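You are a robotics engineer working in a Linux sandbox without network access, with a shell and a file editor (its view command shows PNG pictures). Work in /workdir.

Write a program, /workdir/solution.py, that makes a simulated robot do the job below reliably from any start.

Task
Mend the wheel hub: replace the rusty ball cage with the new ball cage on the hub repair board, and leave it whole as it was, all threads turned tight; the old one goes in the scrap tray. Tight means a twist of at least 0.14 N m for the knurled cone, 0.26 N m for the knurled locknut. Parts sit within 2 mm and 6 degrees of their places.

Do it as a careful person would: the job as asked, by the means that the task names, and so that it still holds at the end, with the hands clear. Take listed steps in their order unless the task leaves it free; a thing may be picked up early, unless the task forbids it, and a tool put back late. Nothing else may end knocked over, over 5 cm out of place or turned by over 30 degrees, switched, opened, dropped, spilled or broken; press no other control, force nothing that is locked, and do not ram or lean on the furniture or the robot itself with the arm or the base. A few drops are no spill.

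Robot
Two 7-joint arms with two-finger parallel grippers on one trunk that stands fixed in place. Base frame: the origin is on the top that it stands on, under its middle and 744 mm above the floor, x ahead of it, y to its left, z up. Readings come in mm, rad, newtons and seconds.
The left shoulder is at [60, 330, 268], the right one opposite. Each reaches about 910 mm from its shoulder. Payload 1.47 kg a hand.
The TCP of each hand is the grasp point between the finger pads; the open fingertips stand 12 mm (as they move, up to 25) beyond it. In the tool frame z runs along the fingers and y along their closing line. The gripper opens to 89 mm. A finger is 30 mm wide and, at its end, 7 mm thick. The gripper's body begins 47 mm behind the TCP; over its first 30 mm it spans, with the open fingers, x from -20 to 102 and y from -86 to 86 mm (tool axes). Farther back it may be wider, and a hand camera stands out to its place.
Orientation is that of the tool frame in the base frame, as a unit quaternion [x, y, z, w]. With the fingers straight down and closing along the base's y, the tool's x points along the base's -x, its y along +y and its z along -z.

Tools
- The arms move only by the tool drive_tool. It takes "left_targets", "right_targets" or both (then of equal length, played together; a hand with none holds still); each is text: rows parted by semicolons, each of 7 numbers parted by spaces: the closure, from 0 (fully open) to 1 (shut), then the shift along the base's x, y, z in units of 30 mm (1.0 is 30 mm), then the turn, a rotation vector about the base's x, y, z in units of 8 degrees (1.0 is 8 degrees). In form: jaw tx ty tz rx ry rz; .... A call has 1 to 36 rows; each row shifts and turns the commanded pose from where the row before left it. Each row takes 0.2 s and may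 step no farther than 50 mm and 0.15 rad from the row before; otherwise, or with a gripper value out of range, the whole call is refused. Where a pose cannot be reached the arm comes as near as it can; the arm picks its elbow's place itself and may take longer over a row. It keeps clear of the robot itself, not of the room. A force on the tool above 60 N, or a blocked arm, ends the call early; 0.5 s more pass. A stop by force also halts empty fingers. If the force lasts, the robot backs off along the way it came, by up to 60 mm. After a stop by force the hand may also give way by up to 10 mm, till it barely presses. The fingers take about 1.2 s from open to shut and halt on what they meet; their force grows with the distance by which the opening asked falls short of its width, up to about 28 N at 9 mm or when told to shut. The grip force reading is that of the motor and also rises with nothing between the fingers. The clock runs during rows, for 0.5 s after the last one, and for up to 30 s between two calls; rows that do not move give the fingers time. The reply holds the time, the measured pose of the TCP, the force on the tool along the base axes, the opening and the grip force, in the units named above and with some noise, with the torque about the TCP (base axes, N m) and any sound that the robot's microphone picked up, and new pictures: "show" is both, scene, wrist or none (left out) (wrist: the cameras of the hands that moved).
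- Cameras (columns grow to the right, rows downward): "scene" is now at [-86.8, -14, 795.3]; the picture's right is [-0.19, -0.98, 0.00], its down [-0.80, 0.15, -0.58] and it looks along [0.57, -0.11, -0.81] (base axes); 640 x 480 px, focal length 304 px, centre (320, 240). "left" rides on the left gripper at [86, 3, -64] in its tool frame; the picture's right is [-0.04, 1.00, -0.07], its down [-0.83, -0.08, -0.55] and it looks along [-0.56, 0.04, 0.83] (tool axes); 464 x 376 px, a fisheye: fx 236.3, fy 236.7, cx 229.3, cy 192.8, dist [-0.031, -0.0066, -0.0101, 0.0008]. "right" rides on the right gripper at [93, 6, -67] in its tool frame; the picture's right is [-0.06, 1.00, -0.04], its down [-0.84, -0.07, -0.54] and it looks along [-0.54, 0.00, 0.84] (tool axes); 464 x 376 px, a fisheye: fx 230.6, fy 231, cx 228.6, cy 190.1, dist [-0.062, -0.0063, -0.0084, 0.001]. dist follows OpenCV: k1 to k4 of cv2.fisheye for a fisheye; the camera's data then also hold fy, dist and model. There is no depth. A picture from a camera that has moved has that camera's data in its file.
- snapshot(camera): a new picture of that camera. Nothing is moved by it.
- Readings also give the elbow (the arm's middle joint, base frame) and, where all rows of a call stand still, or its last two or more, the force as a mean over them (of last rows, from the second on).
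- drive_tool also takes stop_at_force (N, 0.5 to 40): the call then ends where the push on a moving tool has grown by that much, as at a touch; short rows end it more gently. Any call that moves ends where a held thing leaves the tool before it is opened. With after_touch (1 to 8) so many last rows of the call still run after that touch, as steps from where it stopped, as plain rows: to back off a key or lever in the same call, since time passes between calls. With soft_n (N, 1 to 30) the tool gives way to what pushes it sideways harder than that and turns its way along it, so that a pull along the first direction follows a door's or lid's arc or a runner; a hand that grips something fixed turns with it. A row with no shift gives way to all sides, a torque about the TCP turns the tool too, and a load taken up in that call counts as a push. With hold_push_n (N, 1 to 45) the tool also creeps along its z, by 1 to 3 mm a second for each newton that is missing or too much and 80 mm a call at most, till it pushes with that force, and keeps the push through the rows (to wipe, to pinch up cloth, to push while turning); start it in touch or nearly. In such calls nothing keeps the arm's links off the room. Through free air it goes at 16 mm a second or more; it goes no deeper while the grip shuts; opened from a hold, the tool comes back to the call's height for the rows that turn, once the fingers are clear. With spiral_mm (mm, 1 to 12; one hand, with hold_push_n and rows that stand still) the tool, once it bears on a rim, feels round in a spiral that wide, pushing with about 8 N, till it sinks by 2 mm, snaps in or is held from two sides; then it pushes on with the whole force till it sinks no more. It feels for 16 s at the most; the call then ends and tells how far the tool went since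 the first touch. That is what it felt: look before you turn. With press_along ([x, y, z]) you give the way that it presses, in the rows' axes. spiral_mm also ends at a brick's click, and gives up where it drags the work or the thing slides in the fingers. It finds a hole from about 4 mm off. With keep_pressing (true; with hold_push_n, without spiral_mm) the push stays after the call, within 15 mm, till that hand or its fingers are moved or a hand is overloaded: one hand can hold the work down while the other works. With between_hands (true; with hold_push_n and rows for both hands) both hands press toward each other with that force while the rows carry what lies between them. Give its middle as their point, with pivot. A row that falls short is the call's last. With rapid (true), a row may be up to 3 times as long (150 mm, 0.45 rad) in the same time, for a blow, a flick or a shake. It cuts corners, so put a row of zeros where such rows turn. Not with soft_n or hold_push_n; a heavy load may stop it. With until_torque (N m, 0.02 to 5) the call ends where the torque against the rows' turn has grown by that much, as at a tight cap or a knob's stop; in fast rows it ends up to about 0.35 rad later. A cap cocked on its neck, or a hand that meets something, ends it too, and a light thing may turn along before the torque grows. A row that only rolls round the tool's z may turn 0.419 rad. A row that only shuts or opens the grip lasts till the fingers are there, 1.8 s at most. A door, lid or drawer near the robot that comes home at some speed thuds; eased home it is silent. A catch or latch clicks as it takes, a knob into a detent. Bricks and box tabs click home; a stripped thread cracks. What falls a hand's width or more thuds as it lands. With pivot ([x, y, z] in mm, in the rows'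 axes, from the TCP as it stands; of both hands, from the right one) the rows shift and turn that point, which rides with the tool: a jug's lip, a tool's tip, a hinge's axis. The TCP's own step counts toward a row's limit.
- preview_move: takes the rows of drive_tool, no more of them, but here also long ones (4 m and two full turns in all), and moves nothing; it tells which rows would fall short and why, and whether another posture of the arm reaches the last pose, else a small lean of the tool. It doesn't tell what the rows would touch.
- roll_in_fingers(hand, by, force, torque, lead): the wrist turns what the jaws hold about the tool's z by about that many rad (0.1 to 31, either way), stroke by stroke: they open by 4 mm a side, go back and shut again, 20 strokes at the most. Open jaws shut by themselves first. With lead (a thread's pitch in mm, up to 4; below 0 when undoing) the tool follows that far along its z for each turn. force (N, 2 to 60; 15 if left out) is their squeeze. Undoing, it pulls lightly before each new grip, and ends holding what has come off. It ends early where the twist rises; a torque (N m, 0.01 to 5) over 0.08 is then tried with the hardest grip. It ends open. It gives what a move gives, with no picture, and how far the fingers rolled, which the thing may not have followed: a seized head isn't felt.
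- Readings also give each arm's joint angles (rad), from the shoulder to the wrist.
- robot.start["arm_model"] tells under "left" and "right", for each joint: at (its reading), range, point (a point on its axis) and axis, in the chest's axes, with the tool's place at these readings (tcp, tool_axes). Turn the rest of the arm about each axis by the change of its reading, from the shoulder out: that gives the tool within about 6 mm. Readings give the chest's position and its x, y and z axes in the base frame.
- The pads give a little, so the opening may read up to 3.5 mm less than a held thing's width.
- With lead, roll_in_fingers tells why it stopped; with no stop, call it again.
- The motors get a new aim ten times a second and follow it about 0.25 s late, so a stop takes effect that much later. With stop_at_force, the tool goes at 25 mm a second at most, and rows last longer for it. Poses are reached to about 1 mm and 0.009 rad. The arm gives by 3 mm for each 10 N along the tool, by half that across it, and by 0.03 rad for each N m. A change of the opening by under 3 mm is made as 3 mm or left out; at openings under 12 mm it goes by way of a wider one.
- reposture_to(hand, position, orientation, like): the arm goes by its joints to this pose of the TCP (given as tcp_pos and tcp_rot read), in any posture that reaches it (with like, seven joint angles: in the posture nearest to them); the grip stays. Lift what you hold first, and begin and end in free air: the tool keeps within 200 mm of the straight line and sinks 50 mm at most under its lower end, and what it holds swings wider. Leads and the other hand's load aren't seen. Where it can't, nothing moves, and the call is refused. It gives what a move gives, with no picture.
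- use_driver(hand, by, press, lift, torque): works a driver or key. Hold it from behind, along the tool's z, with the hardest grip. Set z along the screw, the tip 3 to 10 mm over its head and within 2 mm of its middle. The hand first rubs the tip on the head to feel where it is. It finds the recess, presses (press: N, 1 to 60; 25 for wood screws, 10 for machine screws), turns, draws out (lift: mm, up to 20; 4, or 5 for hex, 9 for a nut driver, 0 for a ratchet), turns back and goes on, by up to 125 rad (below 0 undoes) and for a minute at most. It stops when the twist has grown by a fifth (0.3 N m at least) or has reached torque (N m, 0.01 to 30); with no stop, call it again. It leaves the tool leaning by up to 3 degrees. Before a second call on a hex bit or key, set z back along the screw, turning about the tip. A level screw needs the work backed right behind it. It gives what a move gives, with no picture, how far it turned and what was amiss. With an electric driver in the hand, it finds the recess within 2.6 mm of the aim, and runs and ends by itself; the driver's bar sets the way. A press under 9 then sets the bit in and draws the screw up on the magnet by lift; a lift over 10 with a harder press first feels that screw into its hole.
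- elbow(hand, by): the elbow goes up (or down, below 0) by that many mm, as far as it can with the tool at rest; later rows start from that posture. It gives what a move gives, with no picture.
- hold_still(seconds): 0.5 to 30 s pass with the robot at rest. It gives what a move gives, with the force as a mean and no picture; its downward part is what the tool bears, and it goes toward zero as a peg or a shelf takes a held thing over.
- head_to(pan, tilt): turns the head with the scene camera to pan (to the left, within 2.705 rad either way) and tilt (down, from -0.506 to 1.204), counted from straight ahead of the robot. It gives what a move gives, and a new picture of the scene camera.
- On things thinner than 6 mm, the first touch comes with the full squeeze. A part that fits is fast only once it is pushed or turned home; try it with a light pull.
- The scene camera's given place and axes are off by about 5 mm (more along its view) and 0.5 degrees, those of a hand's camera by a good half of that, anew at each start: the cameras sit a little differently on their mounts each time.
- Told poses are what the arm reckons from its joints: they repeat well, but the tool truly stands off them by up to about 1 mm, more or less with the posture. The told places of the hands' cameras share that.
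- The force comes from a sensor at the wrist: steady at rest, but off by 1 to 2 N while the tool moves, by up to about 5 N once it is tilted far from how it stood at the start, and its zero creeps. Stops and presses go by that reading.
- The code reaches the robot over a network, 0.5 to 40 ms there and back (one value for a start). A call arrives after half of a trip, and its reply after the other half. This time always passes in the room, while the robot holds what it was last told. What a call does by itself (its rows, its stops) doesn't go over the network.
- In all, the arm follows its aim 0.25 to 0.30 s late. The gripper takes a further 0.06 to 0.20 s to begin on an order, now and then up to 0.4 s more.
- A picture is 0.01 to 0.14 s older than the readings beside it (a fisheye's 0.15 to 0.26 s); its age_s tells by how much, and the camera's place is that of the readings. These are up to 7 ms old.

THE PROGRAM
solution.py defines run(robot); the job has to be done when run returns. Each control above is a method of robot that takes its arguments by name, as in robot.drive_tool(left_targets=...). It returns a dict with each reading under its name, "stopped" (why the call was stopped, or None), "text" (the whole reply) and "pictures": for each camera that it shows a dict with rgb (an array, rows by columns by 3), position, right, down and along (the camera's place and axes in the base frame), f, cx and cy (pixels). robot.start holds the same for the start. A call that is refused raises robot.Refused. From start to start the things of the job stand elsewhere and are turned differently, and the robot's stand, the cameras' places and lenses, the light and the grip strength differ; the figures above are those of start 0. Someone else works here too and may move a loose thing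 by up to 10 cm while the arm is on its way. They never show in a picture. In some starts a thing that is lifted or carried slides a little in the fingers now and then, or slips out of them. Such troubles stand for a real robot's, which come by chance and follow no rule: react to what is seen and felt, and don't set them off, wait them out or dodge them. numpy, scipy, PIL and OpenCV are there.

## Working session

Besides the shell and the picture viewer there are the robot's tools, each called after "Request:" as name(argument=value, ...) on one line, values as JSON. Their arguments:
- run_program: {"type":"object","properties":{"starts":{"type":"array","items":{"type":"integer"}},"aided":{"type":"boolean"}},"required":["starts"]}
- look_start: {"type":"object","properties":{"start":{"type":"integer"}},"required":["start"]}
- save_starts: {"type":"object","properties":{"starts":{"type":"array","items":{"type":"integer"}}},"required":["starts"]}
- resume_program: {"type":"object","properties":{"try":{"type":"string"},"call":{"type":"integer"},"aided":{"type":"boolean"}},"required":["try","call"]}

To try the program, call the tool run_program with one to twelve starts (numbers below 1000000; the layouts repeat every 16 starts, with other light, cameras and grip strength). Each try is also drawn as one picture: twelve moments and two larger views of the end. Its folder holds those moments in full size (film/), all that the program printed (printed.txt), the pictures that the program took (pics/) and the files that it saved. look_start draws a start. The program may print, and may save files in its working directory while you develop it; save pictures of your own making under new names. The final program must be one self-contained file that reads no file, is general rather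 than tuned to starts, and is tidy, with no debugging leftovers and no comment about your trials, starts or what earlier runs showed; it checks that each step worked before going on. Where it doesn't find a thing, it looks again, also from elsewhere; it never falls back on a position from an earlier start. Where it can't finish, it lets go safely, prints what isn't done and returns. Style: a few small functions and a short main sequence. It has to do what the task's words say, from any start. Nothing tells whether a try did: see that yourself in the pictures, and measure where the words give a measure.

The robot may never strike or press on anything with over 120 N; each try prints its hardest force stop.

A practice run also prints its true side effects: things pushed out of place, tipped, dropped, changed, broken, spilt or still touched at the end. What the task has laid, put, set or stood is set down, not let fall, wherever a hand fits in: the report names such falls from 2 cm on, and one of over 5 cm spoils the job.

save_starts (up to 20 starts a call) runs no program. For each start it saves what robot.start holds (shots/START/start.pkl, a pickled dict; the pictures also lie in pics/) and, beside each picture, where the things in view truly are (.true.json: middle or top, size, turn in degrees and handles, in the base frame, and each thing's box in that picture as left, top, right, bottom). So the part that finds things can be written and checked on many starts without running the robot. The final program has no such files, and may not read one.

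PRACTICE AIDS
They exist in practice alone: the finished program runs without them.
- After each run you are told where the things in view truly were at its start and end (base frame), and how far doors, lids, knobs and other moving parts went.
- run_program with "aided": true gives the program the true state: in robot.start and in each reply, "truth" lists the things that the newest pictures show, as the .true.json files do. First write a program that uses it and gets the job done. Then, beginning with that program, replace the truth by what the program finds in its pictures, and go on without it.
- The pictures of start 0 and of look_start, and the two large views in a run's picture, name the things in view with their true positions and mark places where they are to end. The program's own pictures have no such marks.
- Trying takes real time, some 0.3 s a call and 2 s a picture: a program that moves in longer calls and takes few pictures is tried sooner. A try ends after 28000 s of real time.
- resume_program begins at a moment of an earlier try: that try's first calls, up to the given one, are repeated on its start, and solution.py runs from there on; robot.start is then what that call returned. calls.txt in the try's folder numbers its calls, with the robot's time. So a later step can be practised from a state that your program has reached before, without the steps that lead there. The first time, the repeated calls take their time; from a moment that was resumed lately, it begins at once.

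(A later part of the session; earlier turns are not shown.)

```bash
cd /workdir && sed -n 1,470p dev/core2.py
```

```text
"""Mend the wheel hub: swap its rusty ball cage for the new one.

The right hand does the work; the left one holds the stand down while threads are turned.
Places come from the cameras, heights and the hub's size from touch. Units: mm, degrees, N, N m.
"""
from contextlib import suppress
from dataclasses import dataclass

import cv2
import numpy as np
from scipy.spatial.transform import Rotation as Rot

UP, LEVEL = np.array([0.0, 0.0, 1.0]), np.array([1.0, 1.0, 0.0])
OFFSETS = np.dstack([*np.mgrid[-300:301, -300:301], np.zeros((601, 601))])

# Points of a hand, in its tool frame.
TIPS = np.array([0.0, 0.0, 24.7])
SIDE_EDGE = np.array([-15.0, 0.0, 8.0])
LEANING_TIPS = np.array([-2.0, 0.0, 21.5])
REAR_CORNER, FRONT_CORNER = np.array([-14.0, 0.0, 23.5]), np.array([14.0, 0.0, 23.5])
CAMERA = np.array([93.0, 6.0, -67.0])
FULL_GAP = 89.0

# Where the hands wait, and postures that leave the wrists room to turn.
LEFT_REST, RIGHT_REST = np.array([360.0, 170.0, 390.0]), np.array([400.0, -330.0, 315.0])
LEFT_POSTURE, RIGHT_POSTURE = [1.2, 0.1, 0, 2.1, -1.2, 0.5, 0.3], [0, -0.5, 0, 2.1, 0, 1.5, 0]
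LOOKOUTS = [(20, -40, 0), (120, -50, 0), (240, -40, 0), (240, 80, 0), (110, 90, 0), (-30, 80, 0)]  # from the axle

# Turning threads.
STROKE = (15.0, 285.0)
HOLD_DOWN = 32.0
SPARE_TWIST = 0.11
CREEP = 0.005  # what a thread gains in one step of slipping pads, as a share of their twist

# The hub's proportions, scaled by the height of the axle as touched.
AXLE_HEIGHT, AXLE_WIDTH, PITCH = 152.0, 9.5, 1.0
FLANGE_HEIGHT, FLANGE_WIDTH, RIM_HEIGHT = 114.5, 52.3, 119.5
LOWER_SEAT, UPPER_SEAT, POST_HEIGHT, TRAY_HEIGHT = 45.2, 114.4, 10.0, 30.0


class Trouble(Exception):
    """A step did not work."""


@dataclass(eq=False)
class Part:
    name: str
    width: float
    height: float
    seat: float               # z of its foot in the whole hub
    hold: float               # fingertips above its foot in a grip
    twist: float = 0.0        # what counts as tight, for a threaded part
    place: np.ndarray = None  # where it lies; None while it is on the axle


# ---------------------------------------------------------------- seeing

def top_view(picture, middle):
    """The picture laid onto the level plane through middle, one pixel for each of OFFSETS."""
    axes = np.array([picture['right'], picture['down'], picture['along']])
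    x, y, z = np.moveaxis((middle + OFFSETS - picture['position']) @ axes.T, -1, 0)
    if picture.get('model') == 'fisheye':
        off = np.hypot(x, y) + 1e-9
        angle = np.minimum(np.arctan2(off, z), 1.35)
        scale = angle * np.polyval([*picture['dist'][::-1], 1], angle ** 2) / off
    else:
        scale = 1 / np.maximum(z, 1)
    column = picture['cx'] + picture['f'] * scale * x
    row = picture['cy'] + picture.get('fy', picture['f']) * scale * y
    view = cv2.remap(np.float32(picture['rgb']), np.float32(column), np.float32(row), cv2.INTER_LINEAR)
    return cv2.GaussianBlur(view, (0, 0), 1.0)


def distances(offset):
    return np.hypot(OFFSETS[..., 0] - offset[0], OFFSETS[..., 1] - offset[1])


def best(score):
    return np.unravel_index(score.argmax(), score.shape)


def blueness(view):
    return (view[..., 2] - view[..., 0]) / (view[..., 2] + view[..., 0] + 60)


def blue_mask(view):
    shade = blueness(view)
    return np.uint8(shade > np.clip(0.4 * np.percentile(shade, 90), 0.045, 0.08))


def largest_patch(mask):
    """With all that stands on it."""
    patches, _ = cv2.findContours(cv2.morphologyEx(mask, cv2.MORPH_OPEN, np.ones((9, 9))), cv2.RETR_EXTERNAL, cv2.CHAIN_APPROX_SIMPLE)
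    filled = np.zeros_like(mask)
    if patches:
        cv2.fillConvexPoly(filled, cv2.convexHull(max(patches, key=cv2.contourArea)), 1)
    return filled > 0


def board_mask(view):
    return largest_patch(blue_mask(view))


def tray_mask(view):
    """The red tray may overhang the board."""
    near_board = cv2.dilate(np.uint8(board_mask(view)), np.ones((91, 91)))
    return largest_patch(near_board & (view[..., 0] > 2 * view[..., 1:].max(-1) + 5))


def clearance(view, ignored=False):
    """How far each point is from anything but bare board."""
    bare = cv2.morphologyEx((blue_mask(view) | ignored) & board_mask(view), cv2.MORPH_CLOSE, np.ones((5, 5)))
    return cv2.distanceTransform(bare, cv2.DIST_L2, 5)


def tray_score(view):
    """Near 1 in the middle of the tray."""
    return cv2.GaussianBlur(np.float32(tray_mask(view)), (0, 0), 25)


def disc_score(ground, width):
    """Near 1 in the middle of a round gap of about that width in a map of the ground."""
    angles, score = np.radians(np.arange(0, 360, 15)), 0
    for way in np.c_[np.cos(angles), np.sin(angles)]:
        inside, outside = (np.roll(ground, np.rint(-radius * way).astype(int), (0, 1)) for radius in (0.42 * width - 3, 0.55 * width + 6))
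        score += np.clip(3 * (outside - inside) / np.maximum(outside, 0.1) - 0.8, 0, 1) * (outside > 0.04) / len(angles)
    return cv2.GaussianBlur(score, (0, 0), width / 12)


def change(before, after):
    """Near 1 where a view differs from an earlier one by more than a shadow or a small shift."""
    old, new = (shade - 0.75 * shade.mean(-1, keepdims=True) for shade in (np.log(before + 20), np.log(after + 20)))
    new -= np.median((new - old)[before.any(-1)], axis=0)
    leeway = np.ones((7, 7))
    excess = np.maximum(cv2.erode(old, leeway) - new, new - cv2.dilate(old, leeway)).max(-1)
    return np.clip(12 * excess - 0.6, 0, 1)


def redness(view):
    """Hue of the cage in the middle, with the flange taken as grey: near 0.8 for rust, 0.3 for brass."""
    apart = distances((0, 0))
    red, green, blue = (view[apart < 16] / np.median(view[(apart > 17) & (apart < 22)], axis=0)).T
    weight = np.maximum(red - blue, 0) ** 2
    return weight @ (red - green) / (weight @ (red - blue))


# ---------------------------------------------------------------- moving

def facing(yaw, lean=0.0):
    """Fingers down with the camera toward yaw + 180; a lean above 0 lowers the camera."""
    return Rot.from_euler('ZY', [yaw, -lean], degrees=True) * Rot.from_quat([0, 1, 0, 0])


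def yaw_of(rot):
    x, y, _ = rot.apply([0, 1, 0])
    return np.degrees(np.arctan2(-x, y)) % 360


class Arm:
    """Takes a point of one hand to places in the base frame."""

    def __init__(self, robot, side, readings):
        self.robot, self.side, self.readings = robot, side, readings
        self.point, self.opening, self.gripped = TIPS, FULL_GAP, 0
        self.sync()

    def read(self, name):
        return np.array(self.readings[f'{self.side}_{name}'], float)

    rot = property(lambda self: Rot.from_quat(self.read('tcp_rot')))
    at = property(lambda self: self.read('tcp_pos') + self.rot.apply(self.point))
    gap = property(lambda self: float(self.read('finger_gap')))
    force = property(lambda self: self.read('contact_force'))
    loaded = property(lambda self: self.gripped > 4 and self.gap > min(self.gripped - 3, AXLE_WIDTH + 3))
    emptied = property(lambda self: self.gripped > 4 and not self.loaded)

    def sync(self):
        self.aim, self.aim_rot = self.read('tcp_pos'), self.rot

    def play(self, rows, shift=0 * UP, turn=0 * UP, free=False, **options):
        """Shift and turn the commanded pose in equal rows; tells whether something stopped it."""
        row = ' '.join(f'{v:.5f}' for v in (1 - self.opening / FULL_GAP, *shift / 30 / rows, *np.degrees(turn) / 8 / rows))
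        for remaining in range(rows, 0, -36):
            targets = {f'{self.side}_targets': '; '.join([row] * min(remaining, 36))}
            self.readings.update(self.robot.drive_tool(**targets, **options))
            if self.readings['stopped']:
                self.sync()
                return True
        self.aim, self.aim_rot = self.aim + shift, Rot.from_rotvec(turn) * self.aim_rot
        miss = self.read('tcp_pos') - self.aim
        fell_short = np.linalg.norm(miss) > 1.8
        if 'hold_push_n' in options:
            self.aim += miss - self.force * [0.2, 0.2, 0.3]
        elif free or (fell_short or shift.any()) and np.linalg.norm(self.force) < 3:
            self.aim += (0.9 if fell_short else 0.3) * miss
            self.aim_rot = Rot.from_rotvec(0.3 * (self.rot * self.aim_rot.inv()).as_rotvec()) * self.aim_rot
        return False

    def go(self, to, rot, step, **options):
        shift, turn = to - rot.apply(self.point) - self.aim, (rot * self.aim_rot.inv()).as_rotvec()
        return self.play(int(max(np.linalg.norm(shift) / step, np.linalg.norm(turn) / 0.145)) + 1, shift, turn, **options)

    def move(self, to, rot=None, step=28.0):
        """Through free air, never the short way round past the wrist's stop."""
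        rot = self.aim_rot if rot is None else rot
        yaws = yaw_of(self.aim_rot), yaw_of(rot)
        if np.ptp(yaws) > 150:
            self.go((self.at + to) / 2, facing(np.mean(yaws)), step)
        for _ in range(2):
            if self.go(to, rot, step, free=True):
                raise Trouble(self.readings['stopped'])
            if np.linalg.norm(self.at - to) < 8:
                return
            self.sync()
        raise Trouble(f'the {self.side} hand does not reach {np.round(to)}')

    def feel(self, to, force=3.0, step=1.5):
        """Toward a place till the hand touches something; tells whether it did."""
        return self.go(to, self.aim_rot, step, stop_at_force=force)

    def roll(self, yaw, pitch=0.0, step=23.0, **options):
        by = yaw - yaw_of(self.aim_rot)
        return self.play(int(abs(by) / step) + 1, pitch * by / 360 * UP, np.radians(by) * UP, **options)

    def jaws(self, gap):
        self.opening = min(gap, FULL_GAP)
        self.play(2)
        self.gripped = 0 if gap else self.gap

    def reposture(self, to, rot, like):
        self.readings.update(self.robot.reposture_to(
            hand=self.side, position=list(to - rot.apply(self.point)), orientation=list(rot.as_quat()), like=like))
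        self.sync()


# ---------------------------------------------------------------- the job

class Job:
    def __init__(self, robot):
        readings = dict(robot.start)
        self.robot, self.left, self.arm = robot, Arm(robot, 'left', readings), Arm(robot, 'right', readings)
        self.floor, self.top, self.scale = 0.0, AXLE_HEIGHT + 45, 1.0  # safe guesses till they are touched
        self.camera_error = np.zeros(3)
        self.parts, self.doubts = [], []
        self.stand_held = self.old_out = False

    # Finding things.

    def picture(self):
        self.arm.play(1)
        return self.robot.snapshot(camera='right')['pictures']['right']

    def picture_over(self, place, yaw=270):
        rot = facing(yaw, -20)
        self.arm.move(place + (self.top + 142) * UP - rot.apply(CAMERA - self.arm.point), rot)
        return self.picture()

    def view(self, picture, place, height, yaw=270):
        return top_view(picture, place + (self.floor + height) * UP - facing(yaw).apply(self.camera_error))

    def look_down(self, place, height, yaw=270):
        return self.view(self.picture_over(place, yaw), place, height, yaw)

    def look_round(self):
        self.arm.opening = 0
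        return [self.picture_over(place) for place in self.lookouts]

    def look(self, place, height, width, taken=(), yaw=270):
        """Where a disc of that width (the tray, with none) is seen from above a place, or None."""
        view = self.look_down(place, height, yaw)
        score = disc_score(blueness(view), width) * board_mask(view) if width else tray_score(view)
        for other, radius in taken:
            score[distances(other - place) < radius] = 0
        as_expected = distances((0, 0)) < 12
        if width > 40:  # a wide disc may reach the board's edge, and little else looks like it
            score += 0.1 * as_expected
        likeliest = best(score + (score > 0.65) * as_expected)
        note('LOOK', round(width), round(score[likeliest], 2), place + OFFSETS[likeliest])
        return place + OFFSETS[likeliest] if score[likeliest] > 0.65 else None

    def find(self, near, height, width, taken=()):
        """Look from several places till a thing is seen right under the camera; None if it never is."""
        for aside in ((0, 0, 0), (110, 0, 0), (-70, 0, 0), (0, -90, 0), (0, 70, 0)):
            seen = near + aside
            for _ in range(3):
                place, seen = seen, self.look(seen, height, width, taken)
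                if seen is None:
                    break
                if np.linalg.norm(seen - place) < 10:
                    return seen
        return None

    def find_board(self):
        for pan in (-0.25, -0.6, 0.1):
            picture = self.robot.head_to(pan=pan, tilt=1.0)['pictures']['scene']
            middle = np.array(picture['position']) - np.array(picture['along']) * picture['position'][2] / picture['along'][2]
            board = board_mask(top_view(picture, middle))
            note('BOARD', board.sum(), middle + OFFSETS[board].mean(0))
            if board.sum() > 60000:
                return middle + OFFSETS[board].mean(0)
        raise Trouble('the board is not found')

    def find_hub(self, near, height=FLANGE_HEIGHT, width=FLANGE_WIDTH):
        """Two opposite views give the axle's place and the camera's error."""
        one = self.find(near, height, width, self.others())
        other = None if one is None else self.look(one, height, width, yaw=90)
        if other is None or np.linalg.norm(other - one) > 20:
            raise Trouble('the hub is not found')
        self.axle = (one + other) / 2
        self.camera_error += facing(270).inv().apply(self.axle - one)

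    def find_tray(self, near):
        tray = self.find(near, TRAY_HEIGHT / 2, 0)
        if tray is None:
            raise Trouble('the scrap tray is not found')
        self.tray = tray

    def others(self, part=None):
        return [(other.place, other.width / 2 + 4) for other in self.parts if other is not part and other.place is not None]

    def find_part(self, part):
        """Sets where it lies on the board; one that is not there counts as being on the axle."""
        taken = [(self.axle, 40), (self.post, 0 if part is self.new else 12), *self.others(part)]
        part.place = self.find(self.axle + (150, 0, 0) if part.place is None else part.place, part.height, part.width, taken)

    def find_stray(self, part):
        """Where a thing of its size has turned up since the survey, on the table, the board or the stand; or None."""
        pairs, middle = list(zip(self.first_round, self.look_round())), self.axle + (100, 0, 0)
        heights, scores = (-6, 6, 27), []
        for height in heights:
            changes = [change(*(self.view(picture, middle, height) for picture in pair)) for pair in pairs]
            disc = disc_score(1 - cv2.dilate(np.sort(changes, axis=0)[-2], np.ones((3, 3))), part.width)
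            scores.append((disc > 0.55) * disc * cv2.GaussianBlur(np.mean(changes, axis=0), (0, 0), part.width / 3))
        peaks = np.max(scores, axis=0)
        peaks[peaks < cv2.dilate(peaks, np.ones((21, 21)))] = 0
        for other, radius in [(self.axle, 20), (self.post, 15), *self.others(part)]:
            peaks[distances(other - middle) < radius] = 0
        spot = best(peaks)
        height = heights[np.argmax([score[spot] for score in scores])]
        note('STRAY', round(peaks[spot], 2), middle + OFFSETS[spot], height)
        return middle + OFFSETS[spot] + (self.floor + height) * UP if peaks[spot] > 0.15 else None

    def in_tray(self, place):
        return tray_mask(self.look_down(place * LEVEL, TRAY_HEIGHT / 2))[distances((0, 0)) < 2].all()

    def free_spot(self, tall=False):
        """Bare board with room for the fingers, out of the way of both hands."""
        x, y = OFFSETS[..., 0], OFFSETS[..., 1]
        allowed, liked = ((x > -75) & (y > 0), (-30, 105)) if tall else ((x > 60) | (x > -20) & (y < 0), (85, -70))
        for ahead in (0, 70) if tall else (70, 140):
            self.arm.move(self.axle + (ahead, 0, self.arm.at[2]), facing(180))
            room = clearance(self.view(self.picture(), self.axle, 0, 180))
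            spot = best(np.where(allowed & (distances((0, 0)) > 108), np.minimum(room, 38) - 0.05 * distances(liked), -np.inf))
            note('SPOT', OFFSETS[spot], room[spot])
            if room[spot] > 22:
                return self.axle + OFFSETS[spot]
        raise Trouble('there is no free room on the board')

    def roomy_spot(self, stray):
        """The place in front of the hub where a stray part would have the most room."""
        middle = self.axle + (150, 0, 0)
        apart = distances(stray - middle)
        room = clearance(self.look_down(middle, 0), apart < 20)
        spot = best(np.where(abs(OFFSETS[..., 0]) < 38, np.minimum(room, 60) - 0.05 * apart, -np.inf))
        note('ROOMY', OFFSETS[spot], room[spot])
        return middle + OFFSETS[spot]

    # Touching and gripping.

    def rise(self, extra=0.0):
        self.arm.move(self.arm.at * LEVEL + (self.top + 18 + extra) * UP)

    def outward(self, place, limit):
        """The yaw, within a limit of 180, that turns the camera away from the hub."""
        x, y, _ = place - self.axle
        return 180 + np.clip(np.degrees(np.arctan2(y, x)), -limit, limit)

    def near_hub(self, place):
        """Too near for an upright hand to get down beside it."""
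        return np.linalg.norm((place - self.axle) * LEVEL) < 95

    def hover(self, place, height, rot=None):
        self.arm.move(place + self.arm.at[2] * UP, rot)
        self.arm.move(place + (self.floor + height) * UP, rot)

    def touch(self, place, highest, lowest):
        """The z of what the shut fingers meet at a place."""
        self.arm.opening = 0
        self.hover(place, highest, facing(180))
        if not self.arm.feel(place + (self.floor + lowest) * UP, step=2):
            raise Trouble(f'nothing is felt at {np.round(place)}')
        return self.arm.at[2]

    def pinch(self, place, level, width, yaws):
        """Shut on a thing from each yaw in turn; gives its middle as felt."""
        arm = self.arm
        for yaw in yaws:
            arm.jaws(width + 13)
            arm.roll(yaw)
            arm.go(place + level * UP, facing(yaw), 5, stop_at_force=4)
            before = arm.force
            arm.jaws(0)
            across = arm.rot.apply([0, 1, 0]) * LEVEL
            place = place + across * ((arm.at - place + 0.1 * (arm.force - before)) @ across)
        return place

    def centre(self):
        """Feel where the axle is now."""
        self.arm.opening = self.nut.width + 13
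        self.hover(self.axle, self.top - self.floor + 12, facing(180))
        axle = self.pinch(self.axle, self.top - 12 * self.scale, self.nut.width, (270, 180))
        note('AXLE', axle, axle - self.axle, self.arm.read('joint angles'), self.left.force)
        if self.arm.gap < AXLE_WIDTH / 2:
            raise Trouble('the axle is not felt')
        self.axle = axle
        self.arm.jaws(self.nut.width + 8)

    def stack_top(self, part):
        """The z of the top of what is on the axle, felt close beside it."""
        arm, expected = self.arm, part.seat + part.height
        arm.move(self.axle + (self.top + 8) * UP, facing(yaw_of(arm.aim_rot)))
        arm.jaws(AXLE_WIDTH * self.scale + 3.5)
        if not arm.feel(self.axle + (expected + 8) * UP, step=4):
            arm.feel(self.axle + (expected - 6) * UP)
        top = arm.at[2]
        note('STACK', part.name, round(top - expected, 2))
        arm.move(arm.at + 2 * UP)
        return top

    def fits(self, part):
        return -3 < self.arm.gap - part.width < 1.3

    def check_grip(self, part):
        if not self.fits(part):
            self.arm.jaws(part.width + 8)
            raise Trouble(f'the fingers do not get hold of the {part.name}')

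    def check_held(self, part):
        if not self.arm.loaded:
            raise Trouble(f'the {part.name} has left the fingers')

    def seated(self, part):
        return -0.4 < self.stack_top(part) - part.seat - part.height < 2.7

    def in_reach(self, part):
        """The fingers cannot feel the lower seat from above."""
        return part.seat + part.height > self.top - 60

    def on_axle(self, part):
        self.centre()
        felt = self.in_reach(part) and self.stack_top(part) > part.seat + part.height - 0.4
        self.rise()
        return felt

    def grip_level(self, part):
        foot = self.stack_top(part) - part.height
        if foot < part.seat - 4:
            raise Trouble(f'the {part.name} is not on the axle')
        return foot + part.hold

    def grip(self, part, level, yaw):
        """Take a part on the axle from above."""
        self.arm.jaws(part.width + 8)
        self.arm.roll(yaw)
        self.arm.go(self.axle + level * UP, facing(yaw), 5, stop_at_force=6)
        self.arm.jaws(0)
        self.check_grip(part)

    # The left hand.
```

```bash
cd /workdir && sed -n 470,930p dev/core2.py
```

```text
    def hold_stand(self):
        left = self.left
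        if self.stand_held and left.force[2] > 0.7 * HOLD_DOWN:
            return
        self.rise()
        self.arm.move(self.axle + (110, -20, self.top + 18), facing(180))
        self.free_stand()
        spot = self.axle + np.array([-40, 14, 22]) * self.scale + self.floor * UP
        rot = facing(np.degrees(np.arctan2(spot[1], spot[0])), 40) * Rot.from_euler('z', -90, degrees=True)
        left.opening, self.stand_held = 0, True
        left.move(spot + (-20, 110, 310))
        left.reposture(spot + (-10, 70, 190), rot, LEFT_POSTURE)
        left.move(spot + (-8, 35, 60), rot)
        left.move(spot + 14 * UP, rot, step=10)
        if not left.feel(spot - 8 * UP):
            raise Trouble('the stand is not felt')
        before, press = left.force, dict(hold_push_n=HOLD_DOWN, press_along=[0, 0, -1], keep_pressing=True)
        left.play(8, **press)
        for _ in range(2):  # give way sideways, so that the stand is pressed but not shoved
            left.play(3, 0.25 * (left.force - before) * LEVEL, **press)

    def free_stand(self):
        if self.stand_held:
            for shift in ((0, 0, 6), (-4, 14, 19)):  # straight up first, so as not to drag it
                self.left.go(self.left.at + shift, self.left.aim_rot, 6, free=True)
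            for to in (self.axle + (-50, 84, 215), self.axle + (-60, 124, 340), LEFT_REST):
                self.left.move(to)
            self.stand_held = False

    # Threads.

    def unscrew(self, part):
        """Stroke by stroke, till a light pull lifts it. A jam gives bit by bit under slow, slipping strokes."""
        arm, pitch = self.arm, PITCH * self.scale
        level, jammed = self.grip_level(part), False
        for _ in range(30):
            self.grip(part, level, STROKE[0])
            stiff = jammed or arm.roll(STROKE[1], pitch, until_torque=0.1)
            if stiff:
                arm.roll(STROKE[1], pitch, step=1.5 if jammed else 8)
            if not arm.feel(self.axle + (level + 6) * UP, force=5, step=2.5):
                return
            before, level = level, level + pitch * np.ptp(STROKE) / 360
            if stiff:
                arm.jaws(part.width + 8)
                self.centre()
                level = self.grip_level(part)
                jammed = level < before + 0.3
        raise Trouble(f'the {part.name} has not come undone')

    def run_down(self, part):
        level = self.grip_level(part)
        for _ in range(16):
            self.grip(part, level, STROKE[1])
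            if self.arm.roll(STROKE[0], 1.5 * PITCH, step=10, until_torque=0.08):
                break
            level = max(level - PITCH * self.scale * np.ptp(STROKE) / 360, part.seat + part.hold)
        self.arm.jaws(part.width + 8)

    def twists(self, part):
        """Turn it on in small steps, for a hand that is stopped swings back; yields the twist after each."""
        for _ in range(6):
            self.grip(part, part.seat + part.hold, STROKE[1])
            for yaw in np.arange(*STROKE, 2.5)[::-1]:
                self.arm.roll(yaw)
                yield self.arm.read('torque')[2]
            self.arm.jaws(part.width + 8)
            self.centre()

    def tighten(self, part):
        """To well over the twist asked for; pads that slip before that still draw the thread on, bit by bit."""
        felt, peak = [0, 0], 0
        for twist in self.twists(part):
            felt.append(twist)
            peak = max(peak, np.median(felt[-3:]))
            if peak + CREEP * sum(felt) > part.twist + SPARE_TWIST:
                break
        note('TIGHT', part.name, peak, len(felt), round(sum(felt), 1))
        self.arm.jaws(part.width + 8)
        print(f'The {part.name} took a twist of {peak:.2f} N m.')
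        if peak < part.twist:
            self.doubts.append(f'the pads slip on the {part.name} before {part.twist} N m is felt')

    # Carrying.

    def lift(self, part):
        clear = max(part.hold, 0)
        if self.arm.feel(self.arm.at * LEVEL + (self.top + clear + 10) * UP, force=8, step=5):
            raise Trouble(f'the {part.name} sticks')
        self.rise(clear + 4)
        self.check_held(part)

    def park(self, part, spot=None):
        arm = self.arm
        spot = self.free_spot(tall=part is self.shell) if spot is None else spot
        self.hover(spot, max(part.hold, 0) + 20)
        self.check_held(part)
        if not arm.feel(spot + (self.floor + part.hold - 10) * UP, step=2):
            raise Trouble(f'the {part.name} does not meet the board')
        part.place = arm.at * LEVEL
        arm.jaws(part.width + 14)
        self.rise()

    def fetch(self, part, foot):
        """Take a part where it lies, from two sides in turn so that it sits in the middle of the hand."""
        arm, level = self.arm, foot + max(part.hold, 0.4)
        if part is not self.shell and self.near_hub(part.place):
            raise Trouble(f'the {part.name} lies too near the hub')
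        arm.opening = part.width + 13
        for yaws in self.outward(part.place, 45) + np.array([(45, -45), (-45, 45), (0, 90), (90, 0)]):
            self.hover(part.place, max(part.height + 10, TRAY_HEIGHT + 8), facing(yaws[0]))
            arm.feel(part.place + level * UP, force=4, step=5)
            if arm.at[2] < level + 4:
                part.place = self.pinch(part.place, level, part.width, yaws)
                return self.check_grip(part)
        raise Trouble(f'there is no room for the fingers round the {part.name}')

    def slide_on(self, part, slack):
        """Lower the held part over the axle till it is no more than slack above its seat."""
        arm, place, hold = self.arm, self.axle, max(part.hold, 0.4)
        self.hover(place, self.top - self.floor + hold + 8)
        for _ in range(4):
            self.check_held(part)
            for foot, step in ((self.top - 6, 2), (part.seat + slack + 3, 5), (part.seat - 3, 1.5)):
                if arm.at[2] > foot + hold and arm.feel(place + (foot + hold) * UP, step=step):
                    break
            note('SLIDE', part.name, 'to top', round(arm.at[2] - hold - self.top, 1), 'to seat', round(arm.at[2] - hold - part.seat, 1))
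            if arm.at[2] - hold < part.seat + slack:
                part.place = None
                return
            arm.play(4, hold_push_n=6, spiral_mm=4, press_along=[0, 0, -1])
            place = arm.at * LEVEL
        raise Trouble(f'the {part.name} does not go onto the axle')

    # The steps.

    def survey(self):
        """Find the hub and measure the board's height and the hub's size."""
        self.left.move(self.left.at * LEVEL + LEFT_REST[2] * UP)
        self.left.move(LEFT_REST)
        self.find_hub(self.find_board())
        top = self.touch(self.axle, AXLE_HEIGHT + 38, AXLE_HEIGHT - 30)
        self.rise()
        floor = self.touch(self.free_spot(), 35, -15)
        self.rise()
        scale = (top - floor) / AXLE_HEIGHT
        note('FLOOR', floor, scale, self.camera_error)
        if not 0.85 < scale < 1.15:
            raise Trouble('the top of the axle is not found')
        self.floor, self.top, self.scale = floor, top, scale
        self.parts = self.nut, self.spacer, self.cone, self.shell, self.old, self.new = [
            Part(name, width * scale, height * scale, floor + seat * scale, hold * scale, twist)
            for name, width, height, seat, hold, twist in (
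                ('locknut', 24.1, 8.0, 138.6, -2.0, 0.26),
                ('spacer', 18.0, 8.0, 130.6, 0.4, 0),
                ('cone', 25.0, 14.2, 116.4, 5.8, 0.14),
                ('hub shell', FLANGE_WIDTH, 74.3, 47.2, 55.5, 0),
                ('rusty cage', 26.0, 7.1, UPPER_SEAT, 0.4, 0),
                ('new cage', 26.0, 7.1, UPPER_SEAT, 0.4, 0))]
        self.post = self.new.place = self.find(self.axle + (150, 0, 0), self.new.height, self.new.width, [(self.axle, 40)])
        if self.post is None:
            raise Trouble('the new cage is not found')
        self.find_tray(self.post)
        self.lookouts = self.axle + LOOKOUTS
        self.first_round = self.look_round()

    def take_off(self, part):
        if part.place is not None:
            return
        if part.twist:
            self.hold_stand()
        self.centre()
        if part.twist:
            self.unscrew(part)
        else:
            self.grip(part, self.grip_level(part), 180)
        self.lift(part)
        self.arm.roll(180)
        self.park(part)

    def find_rust(self):
        """Tells whether the rusty cage is the lower one, under the shell."""
        self.free_stand()
        hue = redness(self.look_down(self.axle, RIM_HEIGHT * self.scale))
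        note('RUST', hue)
        self.lower = hue < 0.55
        if self.lower:
            self.old.seat = self.new.seat = self.floor + LOWER_SEAT * self.scale
        return self.lower

    def grip_upper_cage(self):
        """It stands so little above the shell's rim that only the fingers' sharp side edges catch it."""
        arm, rim = self.arm, self.floor + RIM_HEIGHT * self.scale
        arm.opening = self.old.width + 4.5
        self.rise(20)
        arm.roll(270)
        arm.point = SIDE_EDGE
        arm.move(self.axle + (self.top + 30) * UP, facing(270, -90))
        arm.move(self.axle + (rim + 7) * UP, facing(270, -90), step=12)
        arm.feel(self.axle + (rim - 4) * UP)
        for _ in range(7):  # up if the rim stops the fingers, down if they pass over the cage
            shift = 0.4 if arm.gap > self.old.width else -0.7
            arm.jaws(max(arm.gap + 2, self.old.width + 4.5))
            arm.play(1, shift * UP)
            arm.jaws(0)
            if self.fits(self.old):
                break

    def grip_lower_cage(self):
        """The hand leans, for the axle is longer than the fingers."""
        arm = self.arm
        arm.opening = self.old.width + 12
        self.rise(7)
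        arm.point = LEANING_TIPS
        self.hover(self.axle, self.old.seat - self.floor + 35, facing(110, 26))
        arm.feel(self.axle + self.old.seat * UP, step=4)
        arm.jaws(0)

    def scrap(self, part):
        arm = self.arm
        if part.place is self.tray:
            return self.doubts.append('the rusty cage fell into the tray before it was set down')
        self.find_tray(self.tray)
        if part.place is None:
            self.centre()
            self.grip_lower_cage() if self.lower else self.grip_upper_cage()
            if self.old_out and not self.fits(part):
                self.doubts.append('the rusty cage fell and is not found again')
                return arm.jaws(FLANGE_WIDTH + 15)
            self.check_grip(part)
        else:
            self.fetch(part, self.floor)
        self.lift(part)
        self.rise(20)
        self.old_out = True
        self.hover(self.tray, 42, facing(270, -40) if arm.point is SIDE_EDGE else facing(180, 5))
        self.check_held(part)
        arm.feel(self.tray + (self.floor - 5) * UP, step=3)
        note('TRAY', arm.at[2] - self.floor)
        if arm.at[2] > self.floor + 24:
            raise Trouble('the bottom of the tray is not felt')
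        arm.jaws(part.width + 10)
        part.place = arm.at * LEVEL
        self.rise()
        if not self.in_tray(part.place):
            raise Trouble('the rusty cage lies beside the tray')

    def fetch_new_cage(self, part):
        """From its post or from the board; leaning, if it is to go to the lower seat."""
        arm, lean = self.arm, facing(110 if self.tray[1] > part.place[1] else 250, 26)
        top = self.touch(part.place, TRAY_HEIGHT + 8, 2)
        note('PEG', top - self.floor)
        foot = self.floor + POST_HEIGHT * (top > self.floor + part.height + POST_HEIGHT / 2)
        self.hover(part.place, TRAY_HEIGHT + 8)
        self.fetch(part, foot)
        if self.lower:
            arm.jaws(part.width + 12)
            arm.move(arm.at + 30 * UP)
            arm.point = LEANING_TIPS
            arm.move(part.place + (foot + 30) * UP, lean)
            arm.go(part.place + foot * UP, lean, 3, stop_at_force=3)
            arm.jaws(0)
            self.check_grip(part)
            arm.point = arm.rot.inv().apply(part.place + (foot + part.hold) * UP - arm.read('tcp_pos')) * [1, 0, 1]
        arm.feel(arm.at + 14 * UP, force=8, step=3)
        self.check_held(part)

    def bring(self, part):
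        """From where it lies onto the axle."""
        arm = self.arm
        self.fetch_new_cage(part) if part is self.new else self.fetch(part, self.floor)
        self.rise(max(part.hold, 0) + 6)
        upright = arm.point is TIPS
        arm.move(self.axle + arm.at[2] * UP, facing(180) if upright else facing(110, 26))
        self.slide_on(part, 11 * self.scale if part.twist else 8 if part is self.new and upright else 2)
        if part.twist:
            arm.play(1, -UP)
            arm.roll(STROKE[0], PITCH, step=14, until_torque=0.08)
        arm.jaws(part.width + 10)
        self.rise(6)
        arm.point = TIPS

    def put_on(self, part):
        if part.twist:
            self.hold_stand()
        self.centre()
        if part.place is not None:
            self.rise()
            self.find_part(part)
            self.centre() if part.place is None else self.bring(part)
        for _ in range(3):
            if part.twist:
                self.run_down(part)
            if not self.in_reach(part) or self.seated(part):  # of a lower cage, the height of the shell on it tells
                break
        else:
            self.take_off(part)
            raise Trouble(f'the {part.name} did not get to its seat')
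        if part.twist:
            self.tighten(part)
        self.rise()

    def rest(self):
        self.arm.move(self.arm.at * LEVEL + max(self.arm.at[2], 260) * UP)
        self.arm.point = TIPS
        self.arm.move(RIGHT_REST)
        with suppress(self.robot.Refused):
            self.arm.reposture(RIGHT_REST, facing(180), RIGHT_POSTURE)

    # When a step fails.

    def let_go(self, part=None):
        """Set down a loose part; leave one that is fast where it is."""
        if part and self.arm.loaded:
            try:
                self.lift(part)
                self.arm.point = TIPS
                self.rise(max(part.hold, 0) + 20)
                self.park(part)
            except Trouble as trouble:
                print(f'While letting go: {trouble}.')
        self.arm.jaws(self.arm.gap + 8)
        try:
            self.rest()
        finally:
            self.free_stand()

    def pick_up(self, part, place):
        """Take a stray part any way that works, leaning away from the hub if that is near."""
        arm = self.arm
        for turn, yaw in ((0, 90), (30, 180), (-30, 135), (60, 225), (-60, 110)):
            rot = facing(self.outward(place, 100) + turn, 26) if self.near_hub(place) else facing(yaw)
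            arm.opening = part.width + 16
            self.rise(7)
            arm.move(place * LEVEL + arm.at[2] * UP, rot)
            for aside in (0, 8, -8):
                target = place + rot.apply([aside, 0, 0]) * LEVEL
                if not arm.feel(target + 45 * UP, force=6, step=5):
                    arm.feel(target - 25 * UP, force=4, step=4)
                if arm.at[2] < place[2] + 15:
                    arm.play(1, 1.5 * UP)
                    arm.jaws(0)
                    if part.height - 2.5 < arm.gap < part.width + 5:
                        return
                    arm.jaws(part.width + 16)
                arm.move(arm.at + 45 * UP)
        raise Trouble(f'the {part.name} cannot be picked up where it lies')

    def lies_right(self, part):
        """On its foot, it is at its full width on top from both sides. Otherwise it is turned to face along y."""
        arm = self.arm
        arm.opening = part.width + 13
        self.hover(part.place, 35, facing(270))
        for yaw in (270, 180):
            part.place = self.pinch(part.place, self.floor + part.height - 3.5, part.width, [yaw])
            right = self.fits(part)
            note('LIES', yaw, arm.gap)
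            if not right:
                arm.roll(180)
                break
        arm.jaws(part.width + 13)
        arm.move(part.place + (self.floor + 45) * UP)
        return right

    def tip_over(self, part):
        """A quarter turn about x: taken with the hand leaning one way, set down with it leaning the other."""
        arm = self.arm
        self.hover(part.place, 45, facing(270))
        for arm.point, lean, gap in ((REAR_CORNER, -65, 0), (FRONT_CORNER, 22, part.width + 13)):
            arm.move(part.place + (self.floor + 40) * UP, facing(270, lean))
            arm.feel(part.place + (self.floor - 5) * UP, step=3)
            arm.jaws(gap)
            arm.move(arm.at + 40 * UP)
        arm.point = TIPS

    def rescue(self, part):
        """Bring a small part that has gone astray to a free spot in front of the hub, and onto its foot."""
        astray = False
        for _ in range(14):
            place = self.find_stray(part)
            if place is None:
                return
            if part is self.old and self.in_tray(place):
                part.place = self.tray
                return
            part.place, spot = place * LEVEL, self.roomy_spot(place)
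            astray = place[0] < self.axle[0] + 100 or np.linalg.norm(part.place - spot) > (45 if astray else 20)
            if astray:
                self.pick_up(part, place)
                self.lift(part)
                self.park(part, spot)
            elif self.lies_right(part):
                return self.rise()
            else:
                self.tip_over(part)
                self.rise()
        raise Trouble(f'the {part.name} does not come to lie on its foot')

    def find_again(self, part, fell):
        bare = () if self.shell.place is None else (LOWER_SEAT, self.old.width)
        self.find_hub(self.axle, *bare)
        if part.place is None and not fell or self.on_axle(part):
            part.place = None
            return
        self.find_part(part)
        if part is not self.shell and (fell or part.place is None or self.near_hub(part.place)):
            self.rescue(part)

    def attempt(self, step, *parts):
        """Do a step; after a failure let go, see where things are now and try again."""
        fell = False
        for failures in range(5):
            try:
                self.rest()
                if failures and parts:
                    self.find_again(*parts, fell or failures > 1)
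                return step(*parts)
            except (Trouble, self.robot.Refused) as trouble:
                print(f'Trouble: {trouble}.')
                fell = self.arm.emptied
                self.let_go(*parts)
        raise Trouble(' '.join([step.__name__.replace('_', ' '), *(f'the {part.name}' for part in parts)]))


def run(robot):
    job = Job(robot)
    try:
        job.attempt(job.survey)
        stack = [job.nut, job.spacer, job.cone]
        for part in stack:
            job.attempt(job.take_off, part)
        if job.attempt(job.find_rust):
            stack.append(job.shell)
            job.attempt(job.take_off, job.shell)
        job.attempt(job.scrap, job.old)
        for part in [job.new, *reversed(stack)]:
            job.attempt(job.put_on, part)
        job.let_go()
        print('The hub is together again.', *(f'Not confirmed: {doubt}.' for doubt in job.doubts))
    except (Trouble, robot.Refused) as trouble:
        print(f'Not done: {trouble}, and the steps after that.')
```

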